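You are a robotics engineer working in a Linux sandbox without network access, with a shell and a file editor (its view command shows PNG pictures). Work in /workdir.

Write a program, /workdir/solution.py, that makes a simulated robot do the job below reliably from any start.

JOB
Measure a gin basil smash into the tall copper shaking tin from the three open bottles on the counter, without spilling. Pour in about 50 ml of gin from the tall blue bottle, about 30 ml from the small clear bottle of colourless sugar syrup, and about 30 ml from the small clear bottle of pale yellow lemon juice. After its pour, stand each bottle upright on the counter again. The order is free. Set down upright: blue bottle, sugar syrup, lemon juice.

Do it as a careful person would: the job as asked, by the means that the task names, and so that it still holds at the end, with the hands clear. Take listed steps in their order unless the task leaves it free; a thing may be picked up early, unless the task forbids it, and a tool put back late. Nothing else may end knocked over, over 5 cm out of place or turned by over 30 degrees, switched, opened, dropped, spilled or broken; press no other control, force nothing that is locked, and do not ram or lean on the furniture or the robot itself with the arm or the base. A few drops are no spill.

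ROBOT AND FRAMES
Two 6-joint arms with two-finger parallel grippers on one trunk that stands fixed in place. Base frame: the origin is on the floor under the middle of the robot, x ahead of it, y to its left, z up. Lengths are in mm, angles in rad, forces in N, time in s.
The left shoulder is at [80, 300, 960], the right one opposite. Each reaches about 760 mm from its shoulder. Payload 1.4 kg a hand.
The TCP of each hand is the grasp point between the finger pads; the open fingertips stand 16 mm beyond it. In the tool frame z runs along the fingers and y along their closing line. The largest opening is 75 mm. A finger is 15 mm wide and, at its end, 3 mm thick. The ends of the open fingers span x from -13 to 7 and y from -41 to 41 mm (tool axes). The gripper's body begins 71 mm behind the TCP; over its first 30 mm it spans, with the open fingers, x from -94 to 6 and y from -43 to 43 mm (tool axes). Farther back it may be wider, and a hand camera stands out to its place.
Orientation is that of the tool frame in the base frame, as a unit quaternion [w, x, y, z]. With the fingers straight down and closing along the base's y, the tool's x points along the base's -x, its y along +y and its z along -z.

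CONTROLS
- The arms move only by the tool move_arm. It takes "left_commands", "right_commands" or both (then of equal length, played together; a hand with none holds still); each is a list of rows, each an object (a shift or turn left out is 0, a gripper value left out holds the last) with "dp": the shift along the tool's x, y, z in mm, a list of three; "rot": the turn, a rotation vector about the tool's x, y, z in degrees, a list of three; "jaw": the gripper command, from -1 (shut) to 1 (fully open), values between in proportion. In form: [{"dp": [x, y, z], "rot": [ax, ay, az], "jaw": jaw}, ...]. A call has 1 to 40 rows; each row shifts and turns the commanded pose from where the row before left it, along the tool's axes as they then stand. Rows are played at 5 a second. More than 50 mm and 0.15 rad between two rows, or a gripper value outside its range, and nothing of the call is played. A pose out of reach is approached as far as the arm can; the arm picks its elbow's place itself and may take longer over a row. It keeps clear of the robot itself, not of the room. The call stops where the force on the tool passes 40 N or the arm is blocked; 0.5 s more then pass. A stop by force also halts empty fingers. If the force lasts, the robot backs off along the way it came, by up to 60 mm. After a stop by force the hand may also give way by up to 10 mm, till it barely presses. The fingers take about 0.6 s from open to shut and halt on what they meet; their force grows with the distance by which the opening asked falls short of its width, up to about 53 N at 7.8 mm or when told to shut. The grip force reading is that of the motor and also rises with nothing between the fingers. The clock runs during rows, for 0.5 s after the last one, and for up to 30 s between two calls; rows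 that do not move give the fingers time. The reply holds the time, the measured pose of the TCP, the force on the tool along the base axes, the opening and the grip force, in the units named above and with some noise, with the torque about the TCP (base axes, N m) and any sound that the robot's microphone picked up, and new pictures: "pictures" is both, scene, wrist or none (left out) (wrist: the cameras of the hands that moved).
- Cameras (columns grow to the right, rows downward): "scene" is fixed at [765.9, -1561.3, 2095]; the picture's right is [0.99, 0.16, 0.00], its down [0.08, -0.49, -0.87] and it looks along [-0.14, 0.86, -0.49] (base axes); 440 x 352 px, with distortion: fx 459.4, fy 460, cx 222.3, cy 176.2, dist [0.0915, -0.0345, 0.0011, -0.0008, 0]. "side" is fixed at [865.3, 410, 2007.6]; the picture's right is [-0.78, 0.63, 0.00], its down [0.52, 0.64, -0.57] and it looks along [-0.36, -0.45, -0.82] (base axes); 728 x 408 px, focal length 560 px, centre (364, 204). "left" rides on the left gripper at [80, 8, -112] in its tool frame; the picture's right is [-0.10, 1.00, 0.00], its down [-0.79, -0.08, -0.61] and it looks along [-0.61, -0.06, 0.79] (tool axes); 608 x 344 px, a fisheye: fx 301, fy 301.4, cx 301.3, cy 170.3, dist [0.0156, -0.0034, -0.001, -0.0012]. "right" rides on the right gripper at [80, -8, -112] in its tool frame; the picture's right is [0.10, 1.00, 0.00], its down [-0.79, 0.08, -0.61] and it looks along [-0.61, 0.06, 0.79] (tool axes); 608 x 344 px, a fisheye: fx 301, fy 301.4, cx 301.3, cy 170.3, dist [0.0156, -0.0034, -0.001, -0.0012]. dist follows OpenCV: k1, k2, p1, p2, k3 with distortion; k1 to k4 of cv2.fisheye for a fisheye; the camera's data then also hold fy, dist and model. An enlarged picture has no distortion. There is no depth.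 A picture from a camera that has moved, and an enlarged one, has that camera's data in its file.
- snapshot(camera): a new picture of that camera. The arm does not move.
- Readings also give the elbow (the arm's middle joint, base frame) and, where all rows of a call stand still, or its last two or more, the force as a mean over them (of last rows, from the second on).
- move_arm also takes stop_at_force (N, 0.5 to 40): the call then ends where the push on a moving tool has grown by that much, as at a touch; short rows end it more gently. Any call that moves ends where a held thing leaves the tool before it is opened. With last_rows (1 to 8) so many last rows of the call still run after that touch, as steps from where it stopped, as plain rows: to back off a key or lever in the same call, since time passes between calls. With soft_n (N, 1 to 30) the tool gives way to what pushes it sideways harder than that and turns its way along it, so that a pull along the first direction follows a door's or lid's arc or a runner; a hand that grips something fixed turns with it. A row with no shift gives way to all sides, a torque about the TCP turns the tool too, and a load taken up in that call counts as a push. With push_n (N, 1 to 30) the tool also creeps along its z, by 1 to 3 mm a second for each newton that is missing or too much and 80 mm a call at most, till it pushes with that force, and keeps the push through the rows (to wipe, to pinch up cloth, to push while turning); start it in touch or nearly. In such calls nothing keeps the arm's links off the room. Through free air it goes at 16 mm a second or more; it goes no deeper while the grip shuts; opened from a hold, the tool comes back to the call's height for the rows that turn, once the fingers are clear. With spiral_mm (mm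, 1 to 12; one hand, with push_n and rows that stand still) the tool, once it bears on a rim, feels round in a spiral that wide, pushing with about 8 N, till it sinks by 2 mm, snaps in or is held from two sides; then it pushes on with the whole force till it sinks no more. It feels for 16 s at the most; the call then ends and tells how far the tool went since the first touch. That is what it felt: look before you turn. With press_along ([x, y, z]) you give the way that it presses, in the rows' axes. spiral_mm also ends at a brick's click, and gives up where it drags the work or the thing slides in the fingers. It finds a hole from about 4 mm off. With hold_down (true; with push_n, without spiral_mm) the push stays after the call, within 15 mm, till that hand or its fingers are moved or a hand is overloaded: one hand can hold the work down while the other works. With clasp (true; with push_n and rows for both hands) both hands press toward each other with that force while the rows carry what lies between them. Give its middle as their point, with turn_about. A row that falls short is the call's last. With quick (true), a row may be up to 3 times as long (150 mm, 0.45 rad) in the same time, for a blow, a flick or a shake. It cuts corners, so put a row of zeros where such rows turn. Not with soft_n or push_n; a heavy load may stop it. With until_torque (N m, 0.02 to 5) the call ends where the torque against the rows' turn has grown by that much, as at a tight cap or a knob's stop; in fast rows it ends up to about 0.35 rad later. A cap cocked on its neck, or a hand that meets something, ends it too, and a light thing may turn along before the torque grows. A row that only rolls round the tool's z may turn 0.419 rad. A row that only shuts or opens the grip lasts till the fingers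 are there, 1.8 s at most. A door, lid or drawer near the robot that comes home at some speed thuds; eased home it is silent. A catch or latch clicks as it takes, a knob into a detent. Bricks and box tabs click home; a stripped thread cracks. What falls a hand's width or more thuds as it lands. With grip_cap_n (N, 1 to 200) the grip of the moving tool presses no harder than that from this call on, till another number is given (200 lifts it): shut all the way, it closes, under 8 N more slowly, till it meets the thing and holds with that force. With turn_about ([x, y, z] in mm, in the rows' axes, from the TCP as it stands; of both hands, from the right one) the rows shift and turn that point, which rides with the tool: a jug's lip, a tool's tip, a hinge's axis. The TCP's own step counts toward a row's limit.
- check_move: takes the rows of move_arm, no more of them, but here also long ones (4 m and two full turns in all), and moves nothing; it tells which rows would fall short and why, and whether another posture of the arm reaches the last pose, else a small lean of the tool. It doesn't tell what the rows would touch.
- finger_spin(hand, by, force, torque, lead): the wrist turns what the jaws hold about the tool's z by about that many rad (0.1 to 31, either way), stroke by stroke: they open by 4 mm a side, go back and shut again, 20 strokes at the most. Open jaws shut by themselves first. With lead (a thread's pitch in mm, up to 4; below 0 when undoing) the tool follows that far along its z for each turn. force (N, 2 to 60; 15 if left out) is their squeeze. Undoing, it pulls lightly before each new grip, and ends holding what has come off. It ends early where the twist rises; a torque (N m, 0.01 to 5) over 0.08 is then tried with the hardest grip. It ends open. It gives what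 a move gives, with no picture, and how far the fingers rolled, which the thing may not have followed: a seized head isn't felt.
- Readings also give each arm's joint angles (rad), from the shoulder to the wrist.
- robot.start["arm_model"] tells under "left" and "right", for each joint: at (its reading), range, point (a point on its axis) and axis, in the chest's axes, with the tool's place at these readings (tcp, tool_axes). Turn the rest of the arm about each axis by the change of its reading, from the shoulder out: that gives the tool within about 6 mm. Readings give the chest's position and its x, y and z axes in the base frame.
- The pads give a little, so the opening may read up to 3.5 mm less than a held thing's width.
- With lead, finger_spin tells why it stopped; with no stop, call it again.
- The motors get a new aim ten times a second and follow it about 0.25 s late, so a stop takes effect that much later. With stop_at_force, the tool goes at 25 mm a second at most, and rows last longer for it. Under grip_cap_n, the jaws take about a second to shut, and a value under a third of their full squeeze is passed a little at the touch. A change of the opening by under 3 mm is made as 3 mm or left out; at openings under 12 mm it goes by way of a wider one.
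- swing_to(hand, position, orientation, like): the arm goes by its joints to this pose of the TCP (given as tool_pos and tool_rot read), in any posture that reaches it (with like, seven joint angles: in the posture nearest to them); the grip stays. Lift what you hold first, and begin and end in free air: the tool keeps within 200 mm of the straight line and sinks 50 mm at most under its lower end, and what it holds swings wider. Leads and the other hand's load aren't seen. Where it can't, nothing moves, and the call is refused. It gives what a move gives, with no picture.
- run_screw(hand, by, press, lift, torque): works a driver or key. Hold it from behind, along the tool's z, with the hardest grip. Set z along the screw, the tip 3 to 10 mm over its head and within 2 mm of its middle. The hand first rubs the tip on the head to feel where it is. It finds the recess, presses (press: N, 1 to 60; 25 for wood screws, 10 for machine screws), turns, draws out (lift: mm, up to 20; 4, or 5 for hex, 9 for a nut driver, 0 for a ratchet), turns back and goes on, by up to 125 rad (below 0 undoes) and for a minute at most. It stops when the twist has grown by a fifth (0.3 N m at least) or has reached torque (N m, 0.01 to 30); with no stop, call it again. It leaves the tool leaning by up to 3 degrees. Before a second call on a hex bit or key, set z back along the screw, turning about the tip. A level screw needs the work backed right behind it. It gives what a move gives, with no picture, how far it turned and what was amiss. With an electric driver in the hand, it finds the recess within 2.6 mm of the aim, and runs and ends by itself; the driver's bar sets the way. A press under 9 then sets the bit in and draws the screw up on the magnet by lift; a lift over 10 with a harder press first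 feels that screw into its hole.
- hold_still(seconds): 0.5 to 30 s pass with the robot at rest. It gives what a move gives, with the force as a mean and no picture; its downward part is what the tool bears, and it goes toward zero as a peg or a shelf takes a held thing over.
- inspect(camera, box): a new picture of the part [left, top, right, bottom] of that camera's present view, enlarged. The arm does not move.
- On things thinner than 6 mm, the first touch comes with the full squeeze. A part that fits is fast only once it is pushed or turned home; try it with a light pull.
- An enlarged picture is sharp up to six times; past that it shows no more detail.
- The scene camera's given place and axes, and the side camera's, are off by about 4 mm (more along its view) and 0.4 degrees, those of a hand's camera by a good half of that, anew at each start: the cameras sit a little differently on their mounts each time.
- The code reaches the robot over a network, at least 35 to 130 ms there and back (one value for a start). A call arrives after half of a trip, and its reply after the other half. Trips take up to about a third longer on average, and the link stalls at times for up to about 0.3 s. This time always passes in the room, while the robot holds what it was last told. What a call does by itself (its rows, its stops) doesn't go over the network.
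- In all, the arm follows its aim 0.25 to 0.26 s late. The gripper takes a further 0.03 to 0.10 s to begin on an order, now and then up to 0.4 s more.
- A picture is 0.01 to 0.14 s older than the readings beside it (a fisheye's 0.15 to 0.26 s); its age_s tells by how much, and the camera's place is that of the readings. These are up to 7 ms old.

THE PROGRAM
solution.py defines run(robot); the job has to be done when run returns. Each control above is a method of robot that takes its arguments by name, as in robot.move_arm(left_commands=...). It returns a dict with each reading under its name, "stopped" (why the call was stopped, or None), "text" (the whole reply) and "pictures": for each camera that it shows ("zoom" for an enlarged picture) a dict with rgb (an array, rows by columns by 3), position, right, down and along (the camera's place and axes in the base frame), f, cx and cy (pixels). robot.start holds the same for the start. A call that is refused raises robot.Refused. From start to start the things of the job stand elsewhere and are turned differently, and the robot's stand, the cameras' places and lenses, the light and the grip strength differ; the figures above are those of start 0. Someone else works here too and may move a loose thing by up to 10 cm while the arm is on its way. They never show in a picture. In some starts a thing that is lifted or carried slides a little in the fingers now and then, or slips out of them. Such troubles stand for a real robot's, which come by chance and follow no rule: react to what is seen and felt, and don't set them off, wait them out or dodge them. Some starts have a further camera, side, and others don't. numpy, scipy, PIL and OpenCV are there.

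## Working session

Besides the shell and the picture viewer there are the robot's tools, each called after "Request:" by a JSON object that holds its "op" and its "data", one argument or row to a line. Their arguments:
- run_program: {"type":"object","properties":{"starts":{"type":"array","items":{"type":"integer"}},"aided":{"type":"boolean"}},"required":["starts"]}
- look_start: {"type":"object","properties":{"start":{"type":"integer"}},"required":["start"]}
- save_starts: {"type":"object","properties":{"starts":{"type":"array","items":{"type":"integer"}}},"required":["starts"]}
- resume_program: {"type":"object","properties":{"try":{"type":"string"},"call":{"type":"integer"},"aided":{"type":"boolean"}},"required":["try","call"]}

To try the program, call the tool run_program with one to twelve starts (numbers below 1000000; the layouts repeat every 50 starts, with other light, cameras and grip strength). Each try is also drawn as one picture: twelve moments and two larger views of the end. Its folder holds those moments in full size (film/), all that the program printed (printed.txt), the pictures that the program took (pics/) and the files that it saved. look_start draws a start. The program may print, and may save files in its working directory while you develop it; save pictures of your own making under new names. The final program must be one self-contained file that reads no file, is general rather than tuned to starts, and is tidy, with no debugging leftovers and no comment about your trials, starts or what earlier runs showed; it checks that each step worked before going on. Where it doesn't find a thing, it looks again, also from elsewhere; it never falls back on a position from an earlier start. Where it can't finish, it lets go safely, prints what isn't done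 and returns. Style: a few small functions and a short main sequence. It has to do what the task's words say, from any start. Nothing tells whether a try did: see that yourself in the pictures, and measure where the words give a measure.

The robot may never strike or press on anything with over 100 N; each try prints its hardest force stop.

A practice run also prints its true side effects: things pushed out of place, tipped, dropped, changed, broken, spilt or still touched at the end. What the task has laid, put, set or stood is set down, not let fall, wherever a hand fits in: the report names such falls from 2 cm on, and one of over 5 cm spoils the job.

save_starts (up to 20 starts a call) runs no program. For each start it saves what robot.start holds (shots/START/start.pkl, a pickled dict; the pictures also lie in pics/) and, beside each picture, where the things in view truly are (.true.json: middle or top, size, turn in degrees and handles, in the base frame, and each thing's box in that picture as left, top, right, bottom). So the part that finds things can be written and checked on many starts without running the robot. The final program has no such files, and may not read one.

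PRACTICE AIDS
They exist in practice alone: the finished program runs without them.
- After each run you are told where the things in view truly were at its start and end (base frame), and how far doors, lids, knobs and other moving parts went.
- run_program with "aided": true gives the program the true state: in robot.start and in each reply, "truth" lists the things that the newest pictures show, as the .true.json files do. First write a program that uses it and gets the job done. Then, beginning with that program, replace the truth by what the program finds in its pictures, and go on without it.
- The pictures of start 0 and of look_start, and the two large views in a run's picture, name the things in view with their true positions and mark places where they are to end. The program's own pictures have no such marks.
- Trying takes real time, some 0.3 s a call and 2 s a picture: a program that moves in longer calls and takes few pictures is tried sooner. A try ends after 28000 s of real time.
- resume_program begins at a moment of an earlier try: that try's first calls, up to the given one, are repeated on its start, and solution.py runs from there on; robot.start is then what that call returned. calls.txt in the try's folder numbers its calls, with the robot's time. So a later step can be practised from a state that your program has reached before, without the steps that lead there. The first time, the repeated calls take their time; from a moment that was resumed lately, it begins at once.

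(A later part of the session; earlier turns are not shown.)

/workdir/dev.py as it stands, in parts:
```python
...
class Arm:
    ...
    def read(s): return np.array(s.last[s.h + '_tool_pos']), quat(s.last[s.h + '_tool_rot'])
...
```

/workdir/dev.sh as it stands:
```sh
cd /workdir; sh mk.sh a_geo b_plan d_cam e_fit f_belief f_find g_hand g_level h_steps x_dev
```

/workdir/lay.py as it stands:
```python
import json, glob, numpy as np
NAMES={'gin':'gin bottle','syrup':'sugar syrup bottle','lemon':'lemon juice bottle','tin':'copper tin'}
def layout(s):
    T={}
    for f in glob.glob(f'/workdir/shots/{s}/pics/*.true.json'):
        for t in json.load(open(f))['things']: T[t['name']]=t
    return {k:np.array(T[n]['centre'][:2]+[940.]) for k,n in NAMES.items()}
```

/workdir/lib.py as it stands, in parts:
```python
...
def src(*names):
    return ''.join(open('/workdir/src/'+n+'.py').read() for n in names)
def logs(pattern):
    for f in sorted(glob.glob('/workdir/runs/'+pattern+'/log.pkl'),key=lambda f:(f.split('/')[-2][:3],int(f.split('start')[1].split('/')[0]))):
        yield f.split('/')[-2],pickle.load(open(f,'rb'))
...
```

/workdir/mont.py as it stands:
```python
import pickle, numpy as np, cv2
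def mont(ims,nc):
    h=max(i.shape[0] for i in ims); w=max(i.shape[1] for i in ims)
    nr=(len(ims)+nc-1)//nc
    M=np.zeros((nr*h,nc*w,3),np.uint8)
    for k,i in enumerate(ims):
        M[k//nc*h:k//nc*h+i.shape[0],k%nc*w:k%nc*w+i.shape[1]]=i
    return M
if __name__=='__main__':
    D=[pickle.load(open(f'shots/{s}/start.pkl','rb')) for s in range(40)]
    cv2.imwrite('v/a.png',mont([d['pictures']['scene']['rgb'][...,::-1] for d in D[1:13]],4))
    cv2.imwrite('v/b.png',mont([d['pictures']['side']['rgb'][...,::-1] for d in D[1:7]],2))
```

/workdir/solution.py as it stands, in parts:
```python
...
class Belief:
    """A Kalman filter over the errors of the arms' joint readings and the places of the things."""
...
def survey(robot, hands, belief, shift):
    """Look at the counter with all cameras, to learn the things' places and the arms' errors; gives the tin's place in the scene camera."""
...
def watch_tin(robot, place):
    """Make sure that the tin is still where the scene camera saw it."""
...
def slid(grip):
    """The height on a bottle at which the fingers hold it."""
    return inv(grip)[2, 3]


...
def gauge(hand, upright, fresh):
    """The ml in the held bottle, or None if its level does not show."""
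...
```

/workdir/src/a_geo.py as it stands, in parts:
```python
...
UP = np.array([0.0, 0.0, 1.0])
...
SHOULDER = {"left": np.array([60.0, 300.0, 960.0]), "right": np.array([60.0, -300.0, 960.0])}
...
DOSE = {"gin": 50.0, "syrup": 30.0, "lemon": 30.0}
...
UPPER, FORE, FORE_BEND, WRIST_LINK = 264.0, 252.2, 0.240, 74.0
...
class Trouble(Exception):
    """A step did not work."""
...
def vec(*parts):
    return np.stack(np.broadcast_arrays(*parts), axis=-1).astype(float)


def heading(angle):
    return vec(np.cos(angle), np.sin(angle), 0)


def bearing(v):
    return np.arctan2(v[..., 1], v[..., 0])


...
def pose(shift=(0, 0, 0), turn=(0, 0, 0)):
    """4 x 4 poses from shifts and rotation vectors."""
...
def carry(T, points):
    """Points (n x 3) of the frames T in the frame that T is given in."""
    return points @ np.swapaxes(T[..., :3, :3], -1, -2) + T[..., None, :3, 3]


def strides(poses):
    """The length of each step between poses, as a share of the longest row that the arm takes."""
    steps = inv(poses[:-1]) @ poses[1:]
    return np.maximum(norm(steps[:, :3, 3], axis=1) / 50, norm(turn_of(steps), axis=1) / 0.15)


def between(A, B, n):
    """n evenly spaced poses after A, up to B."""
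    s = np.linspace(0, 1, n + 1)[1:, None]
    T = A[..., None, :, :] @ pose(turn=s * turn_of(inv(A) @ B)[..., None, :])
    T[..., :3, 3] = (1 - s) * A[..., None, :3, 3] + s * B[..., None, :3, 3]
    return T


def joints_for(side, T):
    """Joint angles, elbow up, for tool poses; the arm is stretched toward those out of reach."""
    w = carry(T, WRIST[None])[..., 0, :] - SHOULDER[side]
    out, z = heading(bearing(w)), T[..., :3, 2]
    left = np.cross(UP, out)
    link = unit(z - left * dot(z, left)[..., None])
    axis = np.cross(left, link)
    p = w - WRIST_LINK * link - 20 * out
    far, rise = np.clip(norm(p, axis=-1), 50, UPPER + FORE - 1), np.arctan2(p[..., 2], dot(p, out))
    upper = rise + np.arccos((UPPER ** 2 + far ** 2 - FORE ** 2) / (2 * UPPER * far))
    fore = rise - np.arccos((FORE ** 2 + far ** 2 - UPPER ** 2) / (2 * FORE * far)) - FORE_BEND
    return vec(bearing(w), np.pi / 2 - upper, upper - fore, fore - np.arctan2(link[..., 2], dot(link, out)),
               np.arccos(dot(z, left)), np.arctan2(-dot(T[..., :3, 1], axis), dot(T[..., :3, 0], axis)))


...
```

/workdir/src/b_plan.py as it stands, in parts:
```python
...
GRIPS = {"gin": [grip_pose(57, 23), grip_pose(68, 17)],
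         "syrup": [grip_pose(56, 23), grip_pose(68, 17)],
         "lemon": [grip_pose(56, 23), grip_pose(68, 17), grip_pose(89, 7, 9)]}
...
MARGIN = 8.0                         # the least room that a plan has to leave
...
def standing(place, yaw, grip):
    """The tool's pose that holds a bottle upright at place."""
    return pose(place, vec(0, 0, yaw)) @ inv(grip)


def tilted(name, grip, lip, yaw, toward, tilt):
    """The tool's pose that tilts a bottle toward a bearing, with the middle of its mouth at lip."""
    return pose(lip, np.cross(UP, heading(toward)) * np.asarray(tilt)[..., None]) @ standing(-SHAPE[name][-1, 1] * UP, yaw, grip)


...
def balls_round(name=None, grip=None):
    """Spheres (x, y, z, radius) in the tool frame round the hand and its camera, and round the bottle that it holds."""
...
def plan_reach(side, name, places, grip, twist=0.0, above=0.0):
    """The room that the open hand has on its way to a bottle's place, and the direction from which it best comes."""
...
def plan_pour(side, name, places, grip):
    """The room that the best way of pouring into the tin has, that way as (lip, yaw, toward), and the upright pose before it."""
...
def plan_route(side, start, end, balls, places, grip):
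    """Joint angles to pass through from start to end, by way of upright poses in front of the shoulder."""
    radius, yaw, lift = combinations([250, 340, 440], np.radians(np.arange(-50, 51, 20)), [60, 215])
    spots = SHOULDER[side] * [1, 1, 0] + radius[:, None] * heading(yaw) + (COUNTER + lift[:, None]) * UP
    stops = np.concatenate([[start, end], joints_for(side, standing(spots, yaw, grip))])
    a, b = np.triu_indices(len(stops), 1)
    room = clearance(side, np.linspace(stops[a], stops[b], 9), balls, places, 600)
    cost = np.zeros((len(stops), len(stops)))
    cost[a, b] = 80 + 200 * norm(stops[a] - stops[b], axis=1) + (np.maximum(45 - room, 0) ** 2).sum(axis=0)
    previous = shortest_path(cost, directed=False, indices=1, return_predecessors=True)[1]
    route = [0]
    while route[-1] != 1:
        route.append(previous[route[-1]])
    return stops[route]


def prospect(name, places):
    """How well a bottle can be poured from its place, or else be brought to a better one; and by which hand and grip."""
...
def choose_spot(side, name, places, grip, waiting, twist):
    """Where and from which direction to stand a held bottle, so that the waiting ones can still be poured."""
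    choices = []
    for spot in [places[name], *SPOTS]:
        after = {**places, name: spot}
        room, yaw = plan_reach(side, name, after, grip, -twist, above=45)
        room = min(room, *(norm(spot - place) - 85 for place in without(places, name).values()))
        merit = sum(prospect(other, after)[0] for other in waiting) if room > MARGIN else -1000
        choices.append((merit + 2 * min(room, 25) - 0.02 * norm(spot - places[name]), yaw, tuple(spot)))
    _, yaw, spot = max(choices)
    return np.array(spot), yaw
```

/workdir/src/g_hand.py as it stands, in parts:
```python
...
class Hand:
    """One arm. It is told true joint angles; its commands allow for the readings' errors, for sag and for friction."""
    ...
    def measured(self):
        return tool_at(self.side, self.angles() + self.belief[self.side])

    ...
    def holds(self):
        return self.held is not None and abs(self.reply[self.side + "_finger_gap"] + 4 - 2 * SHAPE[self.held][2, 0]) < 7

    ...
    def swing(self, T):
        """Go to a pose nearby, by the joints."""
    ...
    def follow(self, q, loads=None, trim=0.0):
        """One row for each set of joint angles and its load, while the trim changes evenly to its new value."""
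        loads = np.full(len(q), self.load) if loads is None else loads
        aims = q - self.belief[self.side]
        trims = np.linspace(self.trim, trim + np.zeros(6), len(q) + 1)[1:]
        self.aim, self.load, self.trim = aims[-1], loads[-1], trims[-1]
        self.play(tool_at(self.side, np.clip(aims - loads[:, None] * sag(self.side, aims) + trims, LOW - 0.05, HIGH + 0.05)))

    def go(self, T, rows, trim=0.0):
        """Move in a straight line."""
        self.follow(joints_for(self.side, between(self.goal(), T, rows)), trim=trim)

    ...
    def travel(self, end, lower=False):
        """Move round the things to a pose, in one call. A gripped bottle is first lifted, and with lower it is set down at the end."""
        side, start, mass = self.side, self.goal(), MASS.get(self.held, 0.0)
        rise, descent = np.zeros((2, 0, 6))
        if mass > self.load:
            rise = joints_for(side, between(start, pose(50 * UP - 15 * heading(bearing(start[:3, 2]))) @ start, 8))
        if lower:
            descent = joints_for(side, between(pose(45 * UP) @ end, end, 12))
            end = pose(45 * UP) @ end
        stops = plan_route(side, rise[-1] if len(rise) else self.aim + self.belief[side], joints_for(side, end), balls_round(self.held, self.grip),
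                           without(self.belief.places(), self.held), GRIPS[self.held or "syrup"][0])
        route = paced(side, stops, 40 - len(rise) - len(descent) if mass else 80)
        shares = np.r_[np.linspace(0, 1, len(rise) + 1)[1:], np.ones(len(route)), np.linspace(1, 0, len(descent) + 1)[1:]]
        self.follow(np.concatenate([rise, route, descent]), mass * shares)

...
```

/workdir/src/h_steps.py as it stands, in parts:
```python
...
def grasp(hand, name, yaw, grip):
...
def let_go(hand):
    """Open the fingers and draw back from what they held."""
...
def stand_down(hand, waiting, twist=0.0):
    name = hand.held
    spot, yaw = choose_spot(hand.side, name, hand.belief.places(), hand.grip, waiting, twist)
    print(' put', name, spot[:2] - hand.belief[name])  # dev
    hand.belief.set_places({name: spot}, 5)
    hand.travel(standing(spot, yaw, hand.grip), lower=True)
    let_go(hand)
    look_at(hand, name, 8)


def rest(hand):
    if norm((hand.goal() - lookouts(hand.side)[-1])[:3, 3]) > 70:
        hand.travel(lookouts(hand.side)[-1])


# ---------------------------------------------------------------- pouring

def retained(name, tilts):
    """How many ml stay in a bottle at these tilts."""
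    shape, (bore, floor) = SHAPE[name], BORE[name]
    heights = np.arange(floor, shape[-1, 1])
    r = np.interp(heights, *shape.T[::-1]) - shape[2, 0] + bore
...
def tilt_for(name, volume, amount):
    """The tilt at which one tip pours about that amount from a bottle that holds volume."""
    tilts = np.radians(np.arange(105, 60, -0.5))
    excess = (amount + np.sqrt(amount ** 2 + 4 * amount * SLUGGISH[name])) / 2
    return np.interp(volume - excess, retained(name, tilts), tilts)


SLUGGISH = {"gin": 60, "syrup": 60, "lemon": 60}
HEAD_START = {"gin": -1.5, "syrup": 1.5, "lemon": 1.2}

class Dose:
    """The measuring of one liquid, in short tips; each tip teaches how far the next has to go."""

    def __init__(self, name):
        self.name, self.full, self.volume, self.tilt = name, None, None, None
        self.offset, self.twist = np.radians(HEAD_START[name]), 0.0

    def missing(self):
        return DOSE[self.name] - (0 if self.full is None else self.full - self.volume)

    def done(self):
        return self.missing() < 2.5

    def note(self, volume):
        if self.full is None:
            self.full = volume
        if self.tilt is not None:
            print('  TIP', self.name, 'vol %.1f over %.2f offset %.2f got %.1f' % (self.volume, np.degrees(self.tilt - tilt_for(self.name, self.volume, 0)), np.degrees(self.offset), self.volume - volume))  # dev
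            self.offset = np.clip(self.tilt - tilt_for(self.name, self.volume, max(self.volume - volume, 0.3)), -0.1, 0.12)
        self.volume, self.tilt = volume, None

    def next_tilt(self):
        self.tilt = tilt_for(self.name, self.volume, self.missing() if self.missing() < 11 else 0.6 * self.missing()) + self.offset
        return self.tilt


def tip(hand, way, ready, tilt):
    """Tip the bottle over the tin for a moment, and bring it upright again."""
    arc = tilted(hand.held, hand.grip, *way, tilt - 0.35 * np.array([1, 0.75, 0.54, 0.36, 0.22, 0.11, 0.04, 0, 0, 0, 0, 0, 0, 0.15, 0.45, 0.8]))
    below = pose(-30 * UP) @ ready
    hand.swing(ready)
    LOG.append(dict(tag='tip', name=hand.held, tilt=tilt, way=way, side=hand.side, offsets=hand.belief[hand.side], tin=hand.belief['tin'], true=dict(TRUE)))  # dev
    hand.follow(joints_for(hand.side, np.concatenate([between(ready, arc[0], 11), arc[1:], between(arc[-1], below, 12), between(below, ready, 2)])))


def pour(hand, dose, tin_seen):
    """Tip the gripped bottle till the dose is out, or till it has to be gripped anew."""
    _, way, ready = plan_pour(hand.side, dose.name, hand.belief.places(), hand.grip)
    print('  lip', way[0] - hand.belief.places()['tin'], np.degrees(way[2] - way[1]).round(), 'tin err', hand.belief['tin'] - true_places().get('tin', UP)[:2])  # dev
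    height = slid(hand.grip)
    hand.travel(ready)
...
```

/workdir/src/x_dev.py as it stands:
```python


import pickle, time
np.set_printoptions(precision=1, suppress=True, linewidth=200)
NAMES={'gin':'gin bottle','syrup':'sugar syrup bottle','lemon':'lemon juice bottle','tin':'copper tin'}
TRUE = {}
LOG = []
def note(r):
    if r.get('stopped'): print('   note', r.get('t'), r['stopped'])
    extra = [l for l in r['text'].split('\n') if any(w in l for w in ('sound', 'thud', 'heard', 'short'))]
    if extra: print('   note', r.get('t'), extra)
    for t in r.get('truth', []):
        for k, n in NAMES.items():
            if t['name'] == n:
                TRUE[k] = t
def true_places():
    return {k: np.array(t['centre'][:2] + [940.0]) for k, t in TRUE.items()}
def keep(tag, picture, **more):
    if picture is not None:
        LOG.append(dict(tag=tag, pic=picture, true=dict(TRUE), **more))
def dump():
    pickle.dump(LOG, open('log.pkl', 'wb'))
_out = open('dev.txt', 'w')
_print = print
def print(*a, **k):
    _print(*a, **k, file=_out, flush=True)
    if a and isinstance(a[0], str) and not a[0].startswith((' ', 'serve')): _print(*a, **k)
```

```bash
cd /workdir && cat > t20.py <<'EOF'
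from lib import *
exec(src('a_geo','b_plan'))
from lay import *
for n,L in logs(sys.argv[1]):
    lv=None; seen=set()
    for e in L:
        if e['tag']=='level': lv=e
        if e['tag']=='tip' and e['name'] not in seen:
            seen.add(e['name'])
            name,side,grip,way,tilt=e['name'],e['side'],lv['grip'],e['way'],e['tilt']
            tin=np.r_[e['tin'],940]
            lip,yaw,toward=way
            out=bearing(tilted(name,GRIPS[name][0],*way,np.radians(84))[:3,3]-SHOULDER[side]); rise=lip[2]-1115
            ready=standing(SHOULDER[side]+420*heading(out)+(110+rise)*UP,out+.35*np.sign(yaw-out),GRIPS[name][0])
            arc = tilted(name, grip, *way, tilt - 0.35 * np.array([1, 0.75, 0.54, 0.36, 0.22, 0.11, 0.04, 0, 0, 0, 0, 0, 0, 0.15, 0.45, 0.8]))
            below = pose(-30 * UP) @ ready
            P=np.concatenate([between(ready, arc[0], 11), arc[1:], between(arc[-1], below, 12), between(below, ready, 2)])
            q=joints_for(side,P)
            balls=balls_round(name,grip)
            X=carry(P,balls[:,:3])-tin
            d=np.hypot(np.maximum(np.hypot(X[...,0],X[...,1])-43.2,0),np.maximum(X[...,2]-175,0))-balls[:,3]
            k,b=np.unravel_index(d.argmin(),d.shape)
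            print(n[4:],name,side,'tin',tin[:2].round(),'rise',rise,'tilt %.0f'%np.degrees(tilt),'min %.0f row %d ball %d'%(d.min(),k,b),'q range',np.degrees(q.min(0)).round(),np.degrees(q.max(0)).round(),'dq',np.degrees(np.abs(np.diff(q,axis=0)).max(0)).round(),'stride %.2f'%strides(P).max())
            if len(sys.argv)>2 and name==sys.argv[2]: print(np.c_[np.degrees(q),d.min(1),d.argmin(1)])
EOF
python3 t20.py '039*'; python3 t20.py 039_start6 syrup; cat runs/039_start6/calls.txt | sed -n 60,100p | cut -c1-200
```

```text
start1 gin left tin [597. -27.] rise 45.0 tilt 89 min 17 row 10 ball 23 q range [-62.  -7.  78. -19.  64. -88.] [-44.  33.  98.  32. 108. -12.] dq [3. 5. 5. 5. 5. 7.] stride 0.82
start1 syrup right tin [597. -27.] rise 82.0 tilt 92 min 19 row 10 ball 10 q range [ 36.  -5.  69. -12.  88.  12.] [ 49.  32.  87.  41. 116.  92.] dq [2. 5. 5. 5. 4. 7.] stride 0.82
start1 lemon left tin [598. -27.] rise 82.0 tilt 91 min 20 row 10 ball 10 q range [-25.  -5.  64.  -9.  74.  12.] [ -9.  35.  87.  41. 116.  91.] dq [3. 5. 5. 5. 5. 7.] stride 0.82
start2 gin left tin [684.  61.] rise 45.0 tilt 87 min 15 row 10 ball 23 q range [-32.  -7.  80. -18. 116. -85.] [-24.  33.  98.  32. 144.  12.] dq [ 1.  4.  5.  6.  3. 10.] stride 0.82
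start2 syrup left tin [685.  61.] rise 82.0 tilt 90 min 18 row 10 ball 11 q range [-43.  -5.  38.   2.  64. -89.] [-26.  50.  87.  41. 108. -12.] dq [3. 8. 9. 4. 5. 7.] stride 0.82
start2 lemon left tin [685.  62.] rise 82.0 tilt 91 min 20 row 10 ball 11 q range [-43.  -5.  41.  -0.  64. -92.] [-26.  49.  87.  41. 108. -12.] dq [3. 8. 9. 4. 5. 7.] stride 0.82
start3 gin left tin [575.  90.] rise 45.0 tilt 88 min 16 row 10 ball 23 q range [-54.  -7.  89. -24.  64. -88.] [-39.  23. 100.  32.  94. -12.] dq [2. 4. 5. 6. 4. 7.] stride 0.82
start3 lemon left tin [575.  91.] rise 82.0 tilt 90 min 20 row 10 ball 10 q range [-15.  -5.  77. -17.  76.  12.] [  2.  18.  90.  41. 116.  90.] dq [2. 3. 5. 6. 5. 7.] stride 0.82
start3 syrup right tin [576.  90.] rise 82.0 tilt 92 min 21 row 10 ball 10 q range [43. -5. 52. -5. 73. 12.] [ 59.  42.  87.  41. 116.  92.] dq [3. 6. 6. 4. 5. 7.] stride 0.82
start4 gin right tin [602.  87.] rise 45.0 tilt 89 min 17 row 10 ball 23 q range [50. -7. 49. -8. 84. 12.] [ 64.  49.  98.  32. 116.  88.] dq [2. 7. 8. 4. 4. 7.] stride 0.82
start4 syrup right tin [601.  86.] rise 82.0 tilt 90 min 20 row 10 ball 10 q range [40. -5. 43. -1. 73. 12.] [ 57.  47.  87.  41. 116.  90.] dq [3. 7. 8. 4. 5. 7.] stride 0.82
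start4 lemon left tin [602.  86.] rise 82.0 tilt 90 min 15 row 10 ball 10 q range [-15.  -5.  77. -16.  75.  12.] [  2.  24.  87.  41. 116.  90.] dq [2. 4. 5. 6. 5. 7.] stride 0.82
start6 gin left tin [708. -73.] rise 45.0 tilt 88 min 16 row 10 ball 23 q range [-39.  -7.  42.  -3. 116. -86.] [-32.  54.  98.  32. 145.  12.] dq [ 1.  7.  8.  3.  3. 10.] stride 0.82
start6 syrup right tin [708. -73.] rise 82.0 tilt 90 min 19 row 10 ball 10 q range [22. -5. 21. 10. 61. 12.] [ 41.  59.  87.  41. 116.  91.] dq [ 3. 10. 14.  4.  6.  8.] stride 0.82
start6 lemon right tin [708. -73.] rise 82.0 tilt 92 min 20 row 10 ball 10 q range [22. -5. 28.  5. 61. 12.] [ 41.  56.  87.  41. 116.  93.] dq [ 3. 10. 13.  4.  6.  8.] stride 0.82
start7 gin left tin [609.  35.] rise 45.0 tilt 87 min 16 row 10 ball 23 q range [-40.  -7.  89. -24. 116. -86.] [-33.  21. 101.  32. 129.  12.] dq [1. 3. 5. 5. 2. 9.] stride 0.82
start7 syrup right tin [610.  33.] rise 82.0 tilt 90 min 21 row 10 ball 11 q range [  9.  -5.  55.  -5.  64. -90.] [ 25.  40.  87.  41. 107. -12.] dq [3. 6. 5. 4. 5. 7.] stride 0.82
start7 lemon left tin [610.  33.] rise 82.0 tilt 90 min 16 row 10 ball 10 q range [-19.  -5.  71. -12.  75.  12.] [ -3.  31.  87.  41. 116.  89.] dq [3. 4. 5. 5. 5. 7.] stride 0.82
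start8 gin right tin [688.  27.] rise 45.0 tilt 88 min 16 row 10 ball 23 q range [ 27.  -7.  66. -13.  23. -12.] [36. 42. 98. 32. 64. 86.] dq [ 2.  5.  5.  7.  4. 12.] stride 0.82
start8 lemon left tin [689.  27.] rise 82.0 tilt 91 min 18 row 10 ball 10 q range [-21.  -5.  30.   5.  62.  12.] [ -2.  55.  87.  41. 116.  91.] dq [ 3. 10. 12.  4.  6.  8.] stride 0.82
start8 syrup right tin [689.  27.] rise 75.0 tilt 91 min 19 row 10 ball 11 q range [ 24.  -5.  29.   4. 116. -91.] [ 28.  56.  89.  39. 130.  12.] dq [ 1.  8. 12.  4.  2.  9.] stride 0.82
start10 gin right tin [579.  55.] rise 45.0 tilt 104 min 29 row 10 ball 23 q range [ 49.  -7.  59. -14.  84.  12.] [ 64.  40.  98.  32. 116. 103.] dq [3. 6. 6. 5. 5. 7.] stride 0.88
start11 gin right tin [592.  21.] rise 45.0 tilt 89 min 17 row 10 ball 23 q range [ 38.  -7.  89. -23.  49. -12.] [45. 24. 98. 32. 64. 87.] dq [1. 3. 5. 5. 3. 9.] stride 0.82
start11 lemon right tin [593.  22.] rise 90.0 tilt 92 min 28 row 10 ball 11 q range [  8.  -4.  64.  -8.  64. -91.] [ 25.  34.  84.  43. 107. -12.] dq [3. 5. 6. 5. 5. 7.] stride 0.82
start11 syrup right tin [593.  22.] rise 82.0 tilt 90 min 20 row 10 ball 11 q range [  8.  -5.  66. -10.  64. -90.] [ 25.  34.  87.  41. 107. -12.] dq [3. 5. 5. 5. 5. 7.] stride 0.82
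start12 gin right tin [704.  40.] rise 45.0 tilt 89 min 17 row 10 ball 23 q range [ 33.  -7.  48.  -7.  46. -12.] [38. 51. 98. 32. 64. 89.] dq [1. 6. 7. 3. 3. 9.] stride 0.82
start12 lemon left tin [705.  39.] rise 75.0 tilt 90 min 19 row 10 ball 10 q range [-19.  -5.  34.   4.  62.  12.] [ -0.  53.  89.  39. 116.  90.] dq [ 3.  9. 11.  4.  6.  8.] stride 0.82
start12 syrup left tin [706.  40.] rise 75.0 tilt 90 min 13 row 10 ball 11 q range [-44.  -5.  36.   1.  64. -90.] [-25.  53.  89.  39. 118. -12.] dq [ 3.  9. 10.  4.  6.  8.] stride 0.82
start13 gin right tin [469.  -7.] rise 45.0 tilt 88 min 16 row 10 ball 23 q range [ 55.  -7.  89. -27.  90.  12.] [ 70.  13. 113.  32. 116.  88.] dq [2. 3. 5. 6. 3. 7.] stride 0.82
start13 lemon left tin [469.  -8.] rise 82.0 tilt 92 min 20 row 10 ball 10 q range [-29.  -5.  77. -20.  75.  12.] [-11.   8. 101.  41. 116.  92.] dq [2. 2. 5. 7. 5. 7.] stride 0.82
start13 syrup right tin [469.  -8.] rise 82.0 tilt 92 min 21 row 10 ball 10 q range [ 43.  -5.  77. -20.  74.  12.] [ 61.   7. 103.  41. 116.  92.] dq [2. 2. 5. 7. 5. 7.] stride 0.82
start14 gin left tin [708. -26.] rise 45.0 tilt 88 min 16 row 10 ball 23 q range [-36.  -7.  58.  -9. 116. -85.] [-29.  46.  98.  32. 145.  12.] dq [ 1.  6.  5.  4.  3. 10.] stride 0.82
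start14 syrup right tin [708. -25.] rise 75.0 tilt 90 min 19 row 10 ball 11 q range [  1.  -5.  35.   2.  64. -90.] [ 20.  53.  89.  39. 119. -12.] dq [ 3.  9. 11.  4.  6.  8.] stride 0.82
start14 lemon left tin [708. -24.] rise 65.0 tilt 92 min 21 row 10 ball 10 q range [-27.  -6.  36.   0.  54. -12.] [-23.  53.  92.  37.  64.  93.] dq [ 1.  8. 10.  4.  2.  8.] stride 0.82
start6 gin left tin [708. -73.] rise 45.0 tilt 88 min 16 row 10 ball 23 q range [-39.  -7.  42.  -3. 116. -86.] [-32.  54.  98.  32. 145.  12.] dq [ 1.  7.  8.  3.  3. 10.] stride 0.82
start6 syrup right tin [708. -73.] rise 82.0 tilt 90 min 19 row 10 ball 10 q range [22. -5. 21. 10. 61. 12.] [ 41.  59.  87.  41. 116.  91.] dq [ 3. 10. 14.  4.  6.  8.] stride 0.82
[[ 37.9   1.6  74.5  39.2 109.6  16.  212.1  18. ]
 [ 35.    5.3  72.1  37.2 103.3  20.  193.4  18. ]
 [ 32.4   9.2  69.7  35.   97.2  24.1 174.6   0. ]
 [ 30.2  13.4  67.   32.6  91.5  28.5 153.6   0. ]
 [ 28.3  17.9  64.   30.   86.1  33.2 134.2   0. ]
 [ 26.7  22.8  60.6  27.2  81.1  38.1 117.    0. ]
 [ 25.3  28.1  56.5  24.4  76.5  43.3 102.7   0. ]
 [ 24.2  33.9  51.4  21.6  72.2  48.9  87.7   4. ]
 [ 23.4  40.7  44.7  19.2  68.5  54.8  67.8   8. ]
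 [ 22.8  49.1  34.7  18.   65.2  61.2  41.7  10. ]
 [ 22.3  59.3  20.9  18.3  62.4  67.9  19.4  10. ]
 [ 22.4  59.3  20.9  16.3  61.8  73.5  22.5  10. ]
 [ 22.5  59.2  20.9  14.5  61.5  78.2  25.4  10. ]
 [ 22.5  59.2  20.9  12.9  61.3  82.3  28.1  10. ]
 [ 22.5  59.2  20.9  11.7  61.1  85.5  30.3  10. ]
 [ 22.5  59.2  20.9  10.7  61.1  88.   32.1  10. ]
 [ 22.5  59.2  20.9  10.1  61.1  89.6  33.3  10. ]
 [ 22.5  59.2  20.9   9.7  61.1  90.5  34.   10. ]
 [ 22.5  59.2  20.9   9.7  61.1  90.5  34.   10. ]
 [ 22.5  59.2  20.9   9.7  61.1  90.5  34.   10. ]
 [ 22.5  59.2  20.9   9.7  61.1  90.5  34.   10. ]
 [ 22.5  59.2  20.9   9.7  61.1  90.5  34.   10. ]
 [ 22.5  59.2  20.9   9.7  61.1  90.5  34.   10. ]
 [ 22.5  59.2  20.9  11.1  61.1  87.1  31.5  10. ]
 [ 22.5  59.2  20.9  13.7  61.3  80.3  26.7  10. ]
 [ 22.4  59.3  20.9  16.7  61.9  72.4  21.8  10. ]
 [ 22.7  49.3  35.   15.8  64.3  65.7  39.7  10. ]
 [ 23.2  41.2  45.4  16.4  67.1  59.4  61.2  10. ]
 [ 23.9  34.8  52.5  18.2  70.4  53.4  83.2   4. ]
 [ 24.7  29.   58.2  20.4  74.1  47.8  98.3   2. ]
 [ 25.9  23.8  62.9  22.7  78.2  42.5 110.1   0. ]
 [ 27.2  19.   67.1  24.8  82.7  37.4 123.2   0. ]
 [ 28.8  14.5  70.9  26.8  87.5  32.7 138.5   0. ]
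 [ 30.7  10.2  74.4  28.6  92.7  28.2 155.5   0. ]
 [ 32.9   6.1  77.7  30.2  98.2  23.9 173.9   0. ]
 [ 35.4   2.3  80.9  31.5 104.   19.9 193.   18. ]
 [ 38.1  -1.4  84.   32.7 110.   15.9 209.5  18. ]
 [ 41.2  -4.9  87.1  33.7 116.4  12.1 227.   18. ]
 [ 41.2  -3.5  82.1  37.3 116.4  12.1 229.   18. ]
 [ 41.2  -1.9  76.7  41.  116.4  12.1 231.9  18. ]]
start6 lemon right tin [708. -73.] rise 82.0 tilt 92 min 20 row 10 ball 10 q range [22. -5. 28.  5. 61. 12.] [ 41.  56.  87.  41. 116.  93.] dq [ 3. 10. 13.  4.  6.  8.] stride 0.82
60 146.8 s inspect
61 147.9 s swing_to
62 150.5 s hold_still
63 150.7 s inspect
64 154.3 s inspect
65 156.0 s swing_to
66 164.6 s move_arm
67 165.7 s swing_to
68 168.3 s hold_still
69 168.5 s inspect
70 169.6 s swing_to
71 172.2 s hold_still
72 172.4 s inspect
73 175.9 s inspect
74 177.6 s swing_to
75 186.3 s move_arm
76 187.3 s swing_to
77 190.0 s hold_still
78 190.1 s inspect
79 191.2 s swing_to
80 193.8 s hold_still
81 194.0 s inspect
82 208.7 s move_arm
83 210.3 s move_arm
84 212.0 s move_arm
85 213.5 s move_arm
86 214.6 s hold_still
87 214.8 s inspect
88 220.4 s move_arm
89 223.7 s move_arm
90 224.8 s hold_still
91 225.0 s inspect
92 228.3 s move_arm
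93 229.4 s move_arm
94 230.5 s hold_still
95 230.7 s inspect
96 234.5 s move_arm
97 235.6 s move_arm
98 236.7 s move_arm
99 238.4 s move_arm
100 243.4 s move_arm
```

```bash
cd /workdir && python3 - <<'EOF'
import re
def sub(f,a,b):
    s=open('src/'+f).read(); assert s.count(a)==1,(f,a,s.count(a)); open('src/'+f,'w').write(s.replace(a,b))
sub('a_geo.py','UPPER + FORE - 1)','UPPER + FORE - 2.6)')
sub('b_plan.py','np.radians(np.arange(-50, 51, 20)), [60, 215])','np.radians(np.arange(-50, 51, 20)), [85, 215])')
sub('b_plan.py','''        merit = sum(prospect(other, after)[0] for other in waiting) if room > MARGIN else -1000
''','''        merit = sum(prospect(other, after)[0] for other in waiting) if room > MARGIN else -1000
        if twist:
            merit += 60 * min(plan_reach(side, name, after, grip, twist)[1] - yaw, 1.0)
''')
sub('b_plan.py','"""Where and from which direction to stand a held bottle, so that the waiting ones can still be poured."""','"""Where and from which direction to stand a held bottle, so that the waiting ones can still be poured.\n    With twist, it is to be gripped again from another direction."""')
sub('g_hand.py','pose(50 * UP - 15 * heading(bearing(start[:3, 2]))) @ start, 8))','pose(70 * UP - 24 * heading(bearing(start[:3, 2]))) @ start, 10))')
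s=open('src/h_steps.py').read()
a=s.index('SLUGGISH = {'); 
s=s[:a]+'''class Dose:
    """The measuring of one liquid, in short tips; each tip teaches how far the next has to go."""

    def __init__(self, name):
        self.name, self.grips, self.twist = name, 0, 0.0
        self.full, self.volume, self.doubted = None, None, np.inf
        self.tilt, self.offset = None, np.radians(HEAD_START[name])

    def missing(self):
        return DOSE[self.name] - (0 if self.full is None else self.full - self.volume)

    def done(self):
        return self.missing() < 0.06 * DOSE[self.name]

    def due(self):
        return not self.done() and self.grips < 10

    def portion(self):
        return 0.55 * self.missing() + 1.5

    def next_tilt(self):
        self.tilt = tilt_for(self.name, self.volume, self.portion()) + self.offset
        return self.tilt

    def accept(self, volume):
        """Take in a reading; a surprising one only counts once a new grip has given it again."""
        if self.full is None:
            likely = volume > DOSE[self.name] + 30
        else:
            likely = -5 < self.volume - volume < (5 if self.tilt is None else self.portion() + 13)
        if not likely and abs(volume - self.doubted) > 5:
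            print('  DOUBT', self.name, self.volume, volume)  # dev
            self.doubted = volume
            return False
        if self.tilt is not None:
            print('  TIP', self.name, 'vol %.1f over %.2f offset %.2f got %.1f' % (self.volume, np.degrees(self.tilt - tilt_for(self.name, self.volume, 0)), np.degrees(self.offset), self.volume - volume))  # dev
            self.offset = np.clip(self.tilt - tilt_for(self.name, self.volume, max(self.volume - volume, 0.3)), -0.1, 0.12)
        self.full, self.volume, self.tilt, self.doubted = self.full or volume, volume, None, np.inf
        return True


def tip(hand, way, ready, tilt):
    """Tip the bottle over the tin for a moment, and bring it upright again."""
    back = np.array([1, 0.75, 0.54, 0.36, 0.22, 0.11, 0.04, 0, 0, 0, 0, 0, 0, 0.15, 0.45, 0.8])
    arc = pose(vec(0, 0, 8 * back)) @ tilted(hand.held, hand.grip, *way, tilt - 0.35 * back)
    below = pose(-30 * UP) @ ready
    hand.swing(ready)
    LOG.append(dict(tag='tip', name=hand.held, tilt=tilt, way=way, side=hand.side, offsets=hand.belief[hand.side], tin=hand.belief['tin'], true=dict(TRUE)))  # dev
    hand.follow(joints_for(hand.side, np.concatenate([between(ready, arc[0], 11), arc[1:], between(arc[-1], below, 12), between(below, ready, 2)])))


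def pour(hand, dose, tin_seen):
    """Tip the gripped bottle till the dose is out, or till it has to be gripped anew."""
    _, way, ready = plan_pour(hand.side, dose.name, hand.belief.places(), hand.grip)
    print('  lip', way[0] - hand.belief.places()['tin'], np.degrees(way[2] - way[1]).round(), 'tin err', hand.belief['tin'] - true_places().get('tin', UP)[:2])  # dev
    highest = slid(hand.grip) + 10
    hand.travel(ready)
    for tips in range(10):
        volume = gauge(hand, ready, fresh=not tips)
        if volume == 0:
            volume = gauge(hand, ready)
        dose.twist = 0.55 if volume == 0 else 0.0
        if not (volume and dose.accept(volume)) or dose.done() or slid(hand.grip) > highest:
            return
        watch_tin(hand.robot, tin_seen)
        tip(hand, way, ready, dose.next_tilt())


def due(doses):
    return [name for name, dose in doses.items() if dose.due()]


def serve(hands, doses, tin_seen):
    """Take the bottle that is best taken next, pour from it if that can be done from there, and stand it down again."""
    places = hands["left"].belief.places()
    prospects = {name: prospect(name, places) for name in due(doses)}
    name = max(prospects, key=lambda name: prospects[name][0] + 5 * (name == "gin"))
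    (merit, side, grip), dose = prospects[name], doses[name]
    room, yaw = plan_reach(side, name, places, grip, dose.twist)
    dose.grips += 1
    print('serve', name, side, round(merit), round(slid(grip)), 't', hands[side].reply['t'], 'yaw %.2f' % yaw)  # dev
    if room < MARGIN:
        raise Trouble(f"no hand gets at the {name}")
    rest(hands["left" if side == "right" else "right"])
    grasp(hands[side], name, yaw, grip)
    if merit > -25:
        pour(hands[side], dose, tin_seen)
    stand_down(hands[side], due(doses), dose.twist)


def withdraw(hand):
    """Stand down what the hand holds, and go clear of everything."""
    if hand.holds() and hand.load:
        stand_down(hand, [])
    elif min(norm(hand.measured()[:2, 3] - hand.belief[name]) for name in DOSE) < 80:
        let_go(hand)
    rest(hand)


def run(robot):
    note(robot.start)  # dev
    belief = Belief()
    hands = {side: Hand(robot, side, belief) for side in SHOULDER}
    doses = {name: Dose(name) for name in DOSE}
    for attempt in range(8):
        try:
            tin_seen = survey(robot, hands, belief, shift=[0, -40, -20][attempt % 3])
            while due(doses):
                serve(hands, doses, tin_seen)
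        except Trouble as trouble:
            print("Trouble:", trouble)
        finally:  # dev
            print(' cpu', time.process_time())  # dev
            dump()  # dev
        for hand in hands.values():
            with contextlib.suppress(Trouble):
                withdraw(hand)
        if not due(doses):
            break
    for dose in doses.values():
        print(f"{dose.name}: {DOSE[dose.name] - dose.missing():.0f} of {DOSE[dose.name]:.0f} ml poured", "" if dose.done() else "- not done")
'''
s=s.replace('''    excess = (amount + np.sqrt(amount ** 2 + 4 * amount * SLUGGISH[name])) / 2
''','''    excess = (amount + np.sqrt(amount ** 2 + 4 * amount * SLUGGISH)) / 2
''')
s=s.replace('''# ---------------------------------------------------------------- pouring
''','''# ---------------------------------------------------------------- pouring

SLUGGISH = 60.0                      # with so many ml above the lip, half of them come out in one tip
HEAD_START = {"gin": -1.5, "syrup": 1.5, "lemon": 1.2}       # degrees added to the first tilt, for the give of the wrist

''')
s=s.replace("print(' put', name, spot[:2] - hand.belief[name])","print(' put', name, spot[:2] - hand.belief[name], 'yaw %.2f' % yaw)")
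open('src/h_steps.py','w').write(s)
sub('x_dev.py',"def note(r):\n","def note(r):\n    if r.get('t', 0) > 1300: raise SystemError('dev time cap')\n")
EOF
sh dev.sh; python3 -c "import ast;ast.parse(open('/workdir/solution.py').read())"; wc solution.py; python3 t20.py 039_start6 | cut -c1-200
```

```text
  994  6470 50581 solution.py
start6 gin left tin [708. -73.] rise 45.0 tilt 88 min 16 row 10 ball 23 q range [-39.  -7.  42.  -3. 116. -86.] [-32.  54.  98.  32. 145.  12.] dq [ 1.  7.  8.  3.  3. 10.] stride 0.82
start6 syrup right tin [708. -73.] rise 82.0 tilt 90 min 19 row 10 ball 10 q range [22. -5. 25.  7. 61. 12.] [ 41.  57.  87.  41. 116.  91.] dq [ 3.  8. 10.  4.  6.  8.] stride 0.82
start6 lemon right tin [708. -73.] rise 82.0 tilt 92 min 20 row 10 ball 10 q range [22. -5. 28.  5. 61. 12.] [ 41.  56.  87.  41. 116.  93.] dq [ 3. 10. 13.  4.  6.  8.] stride 0.82
```

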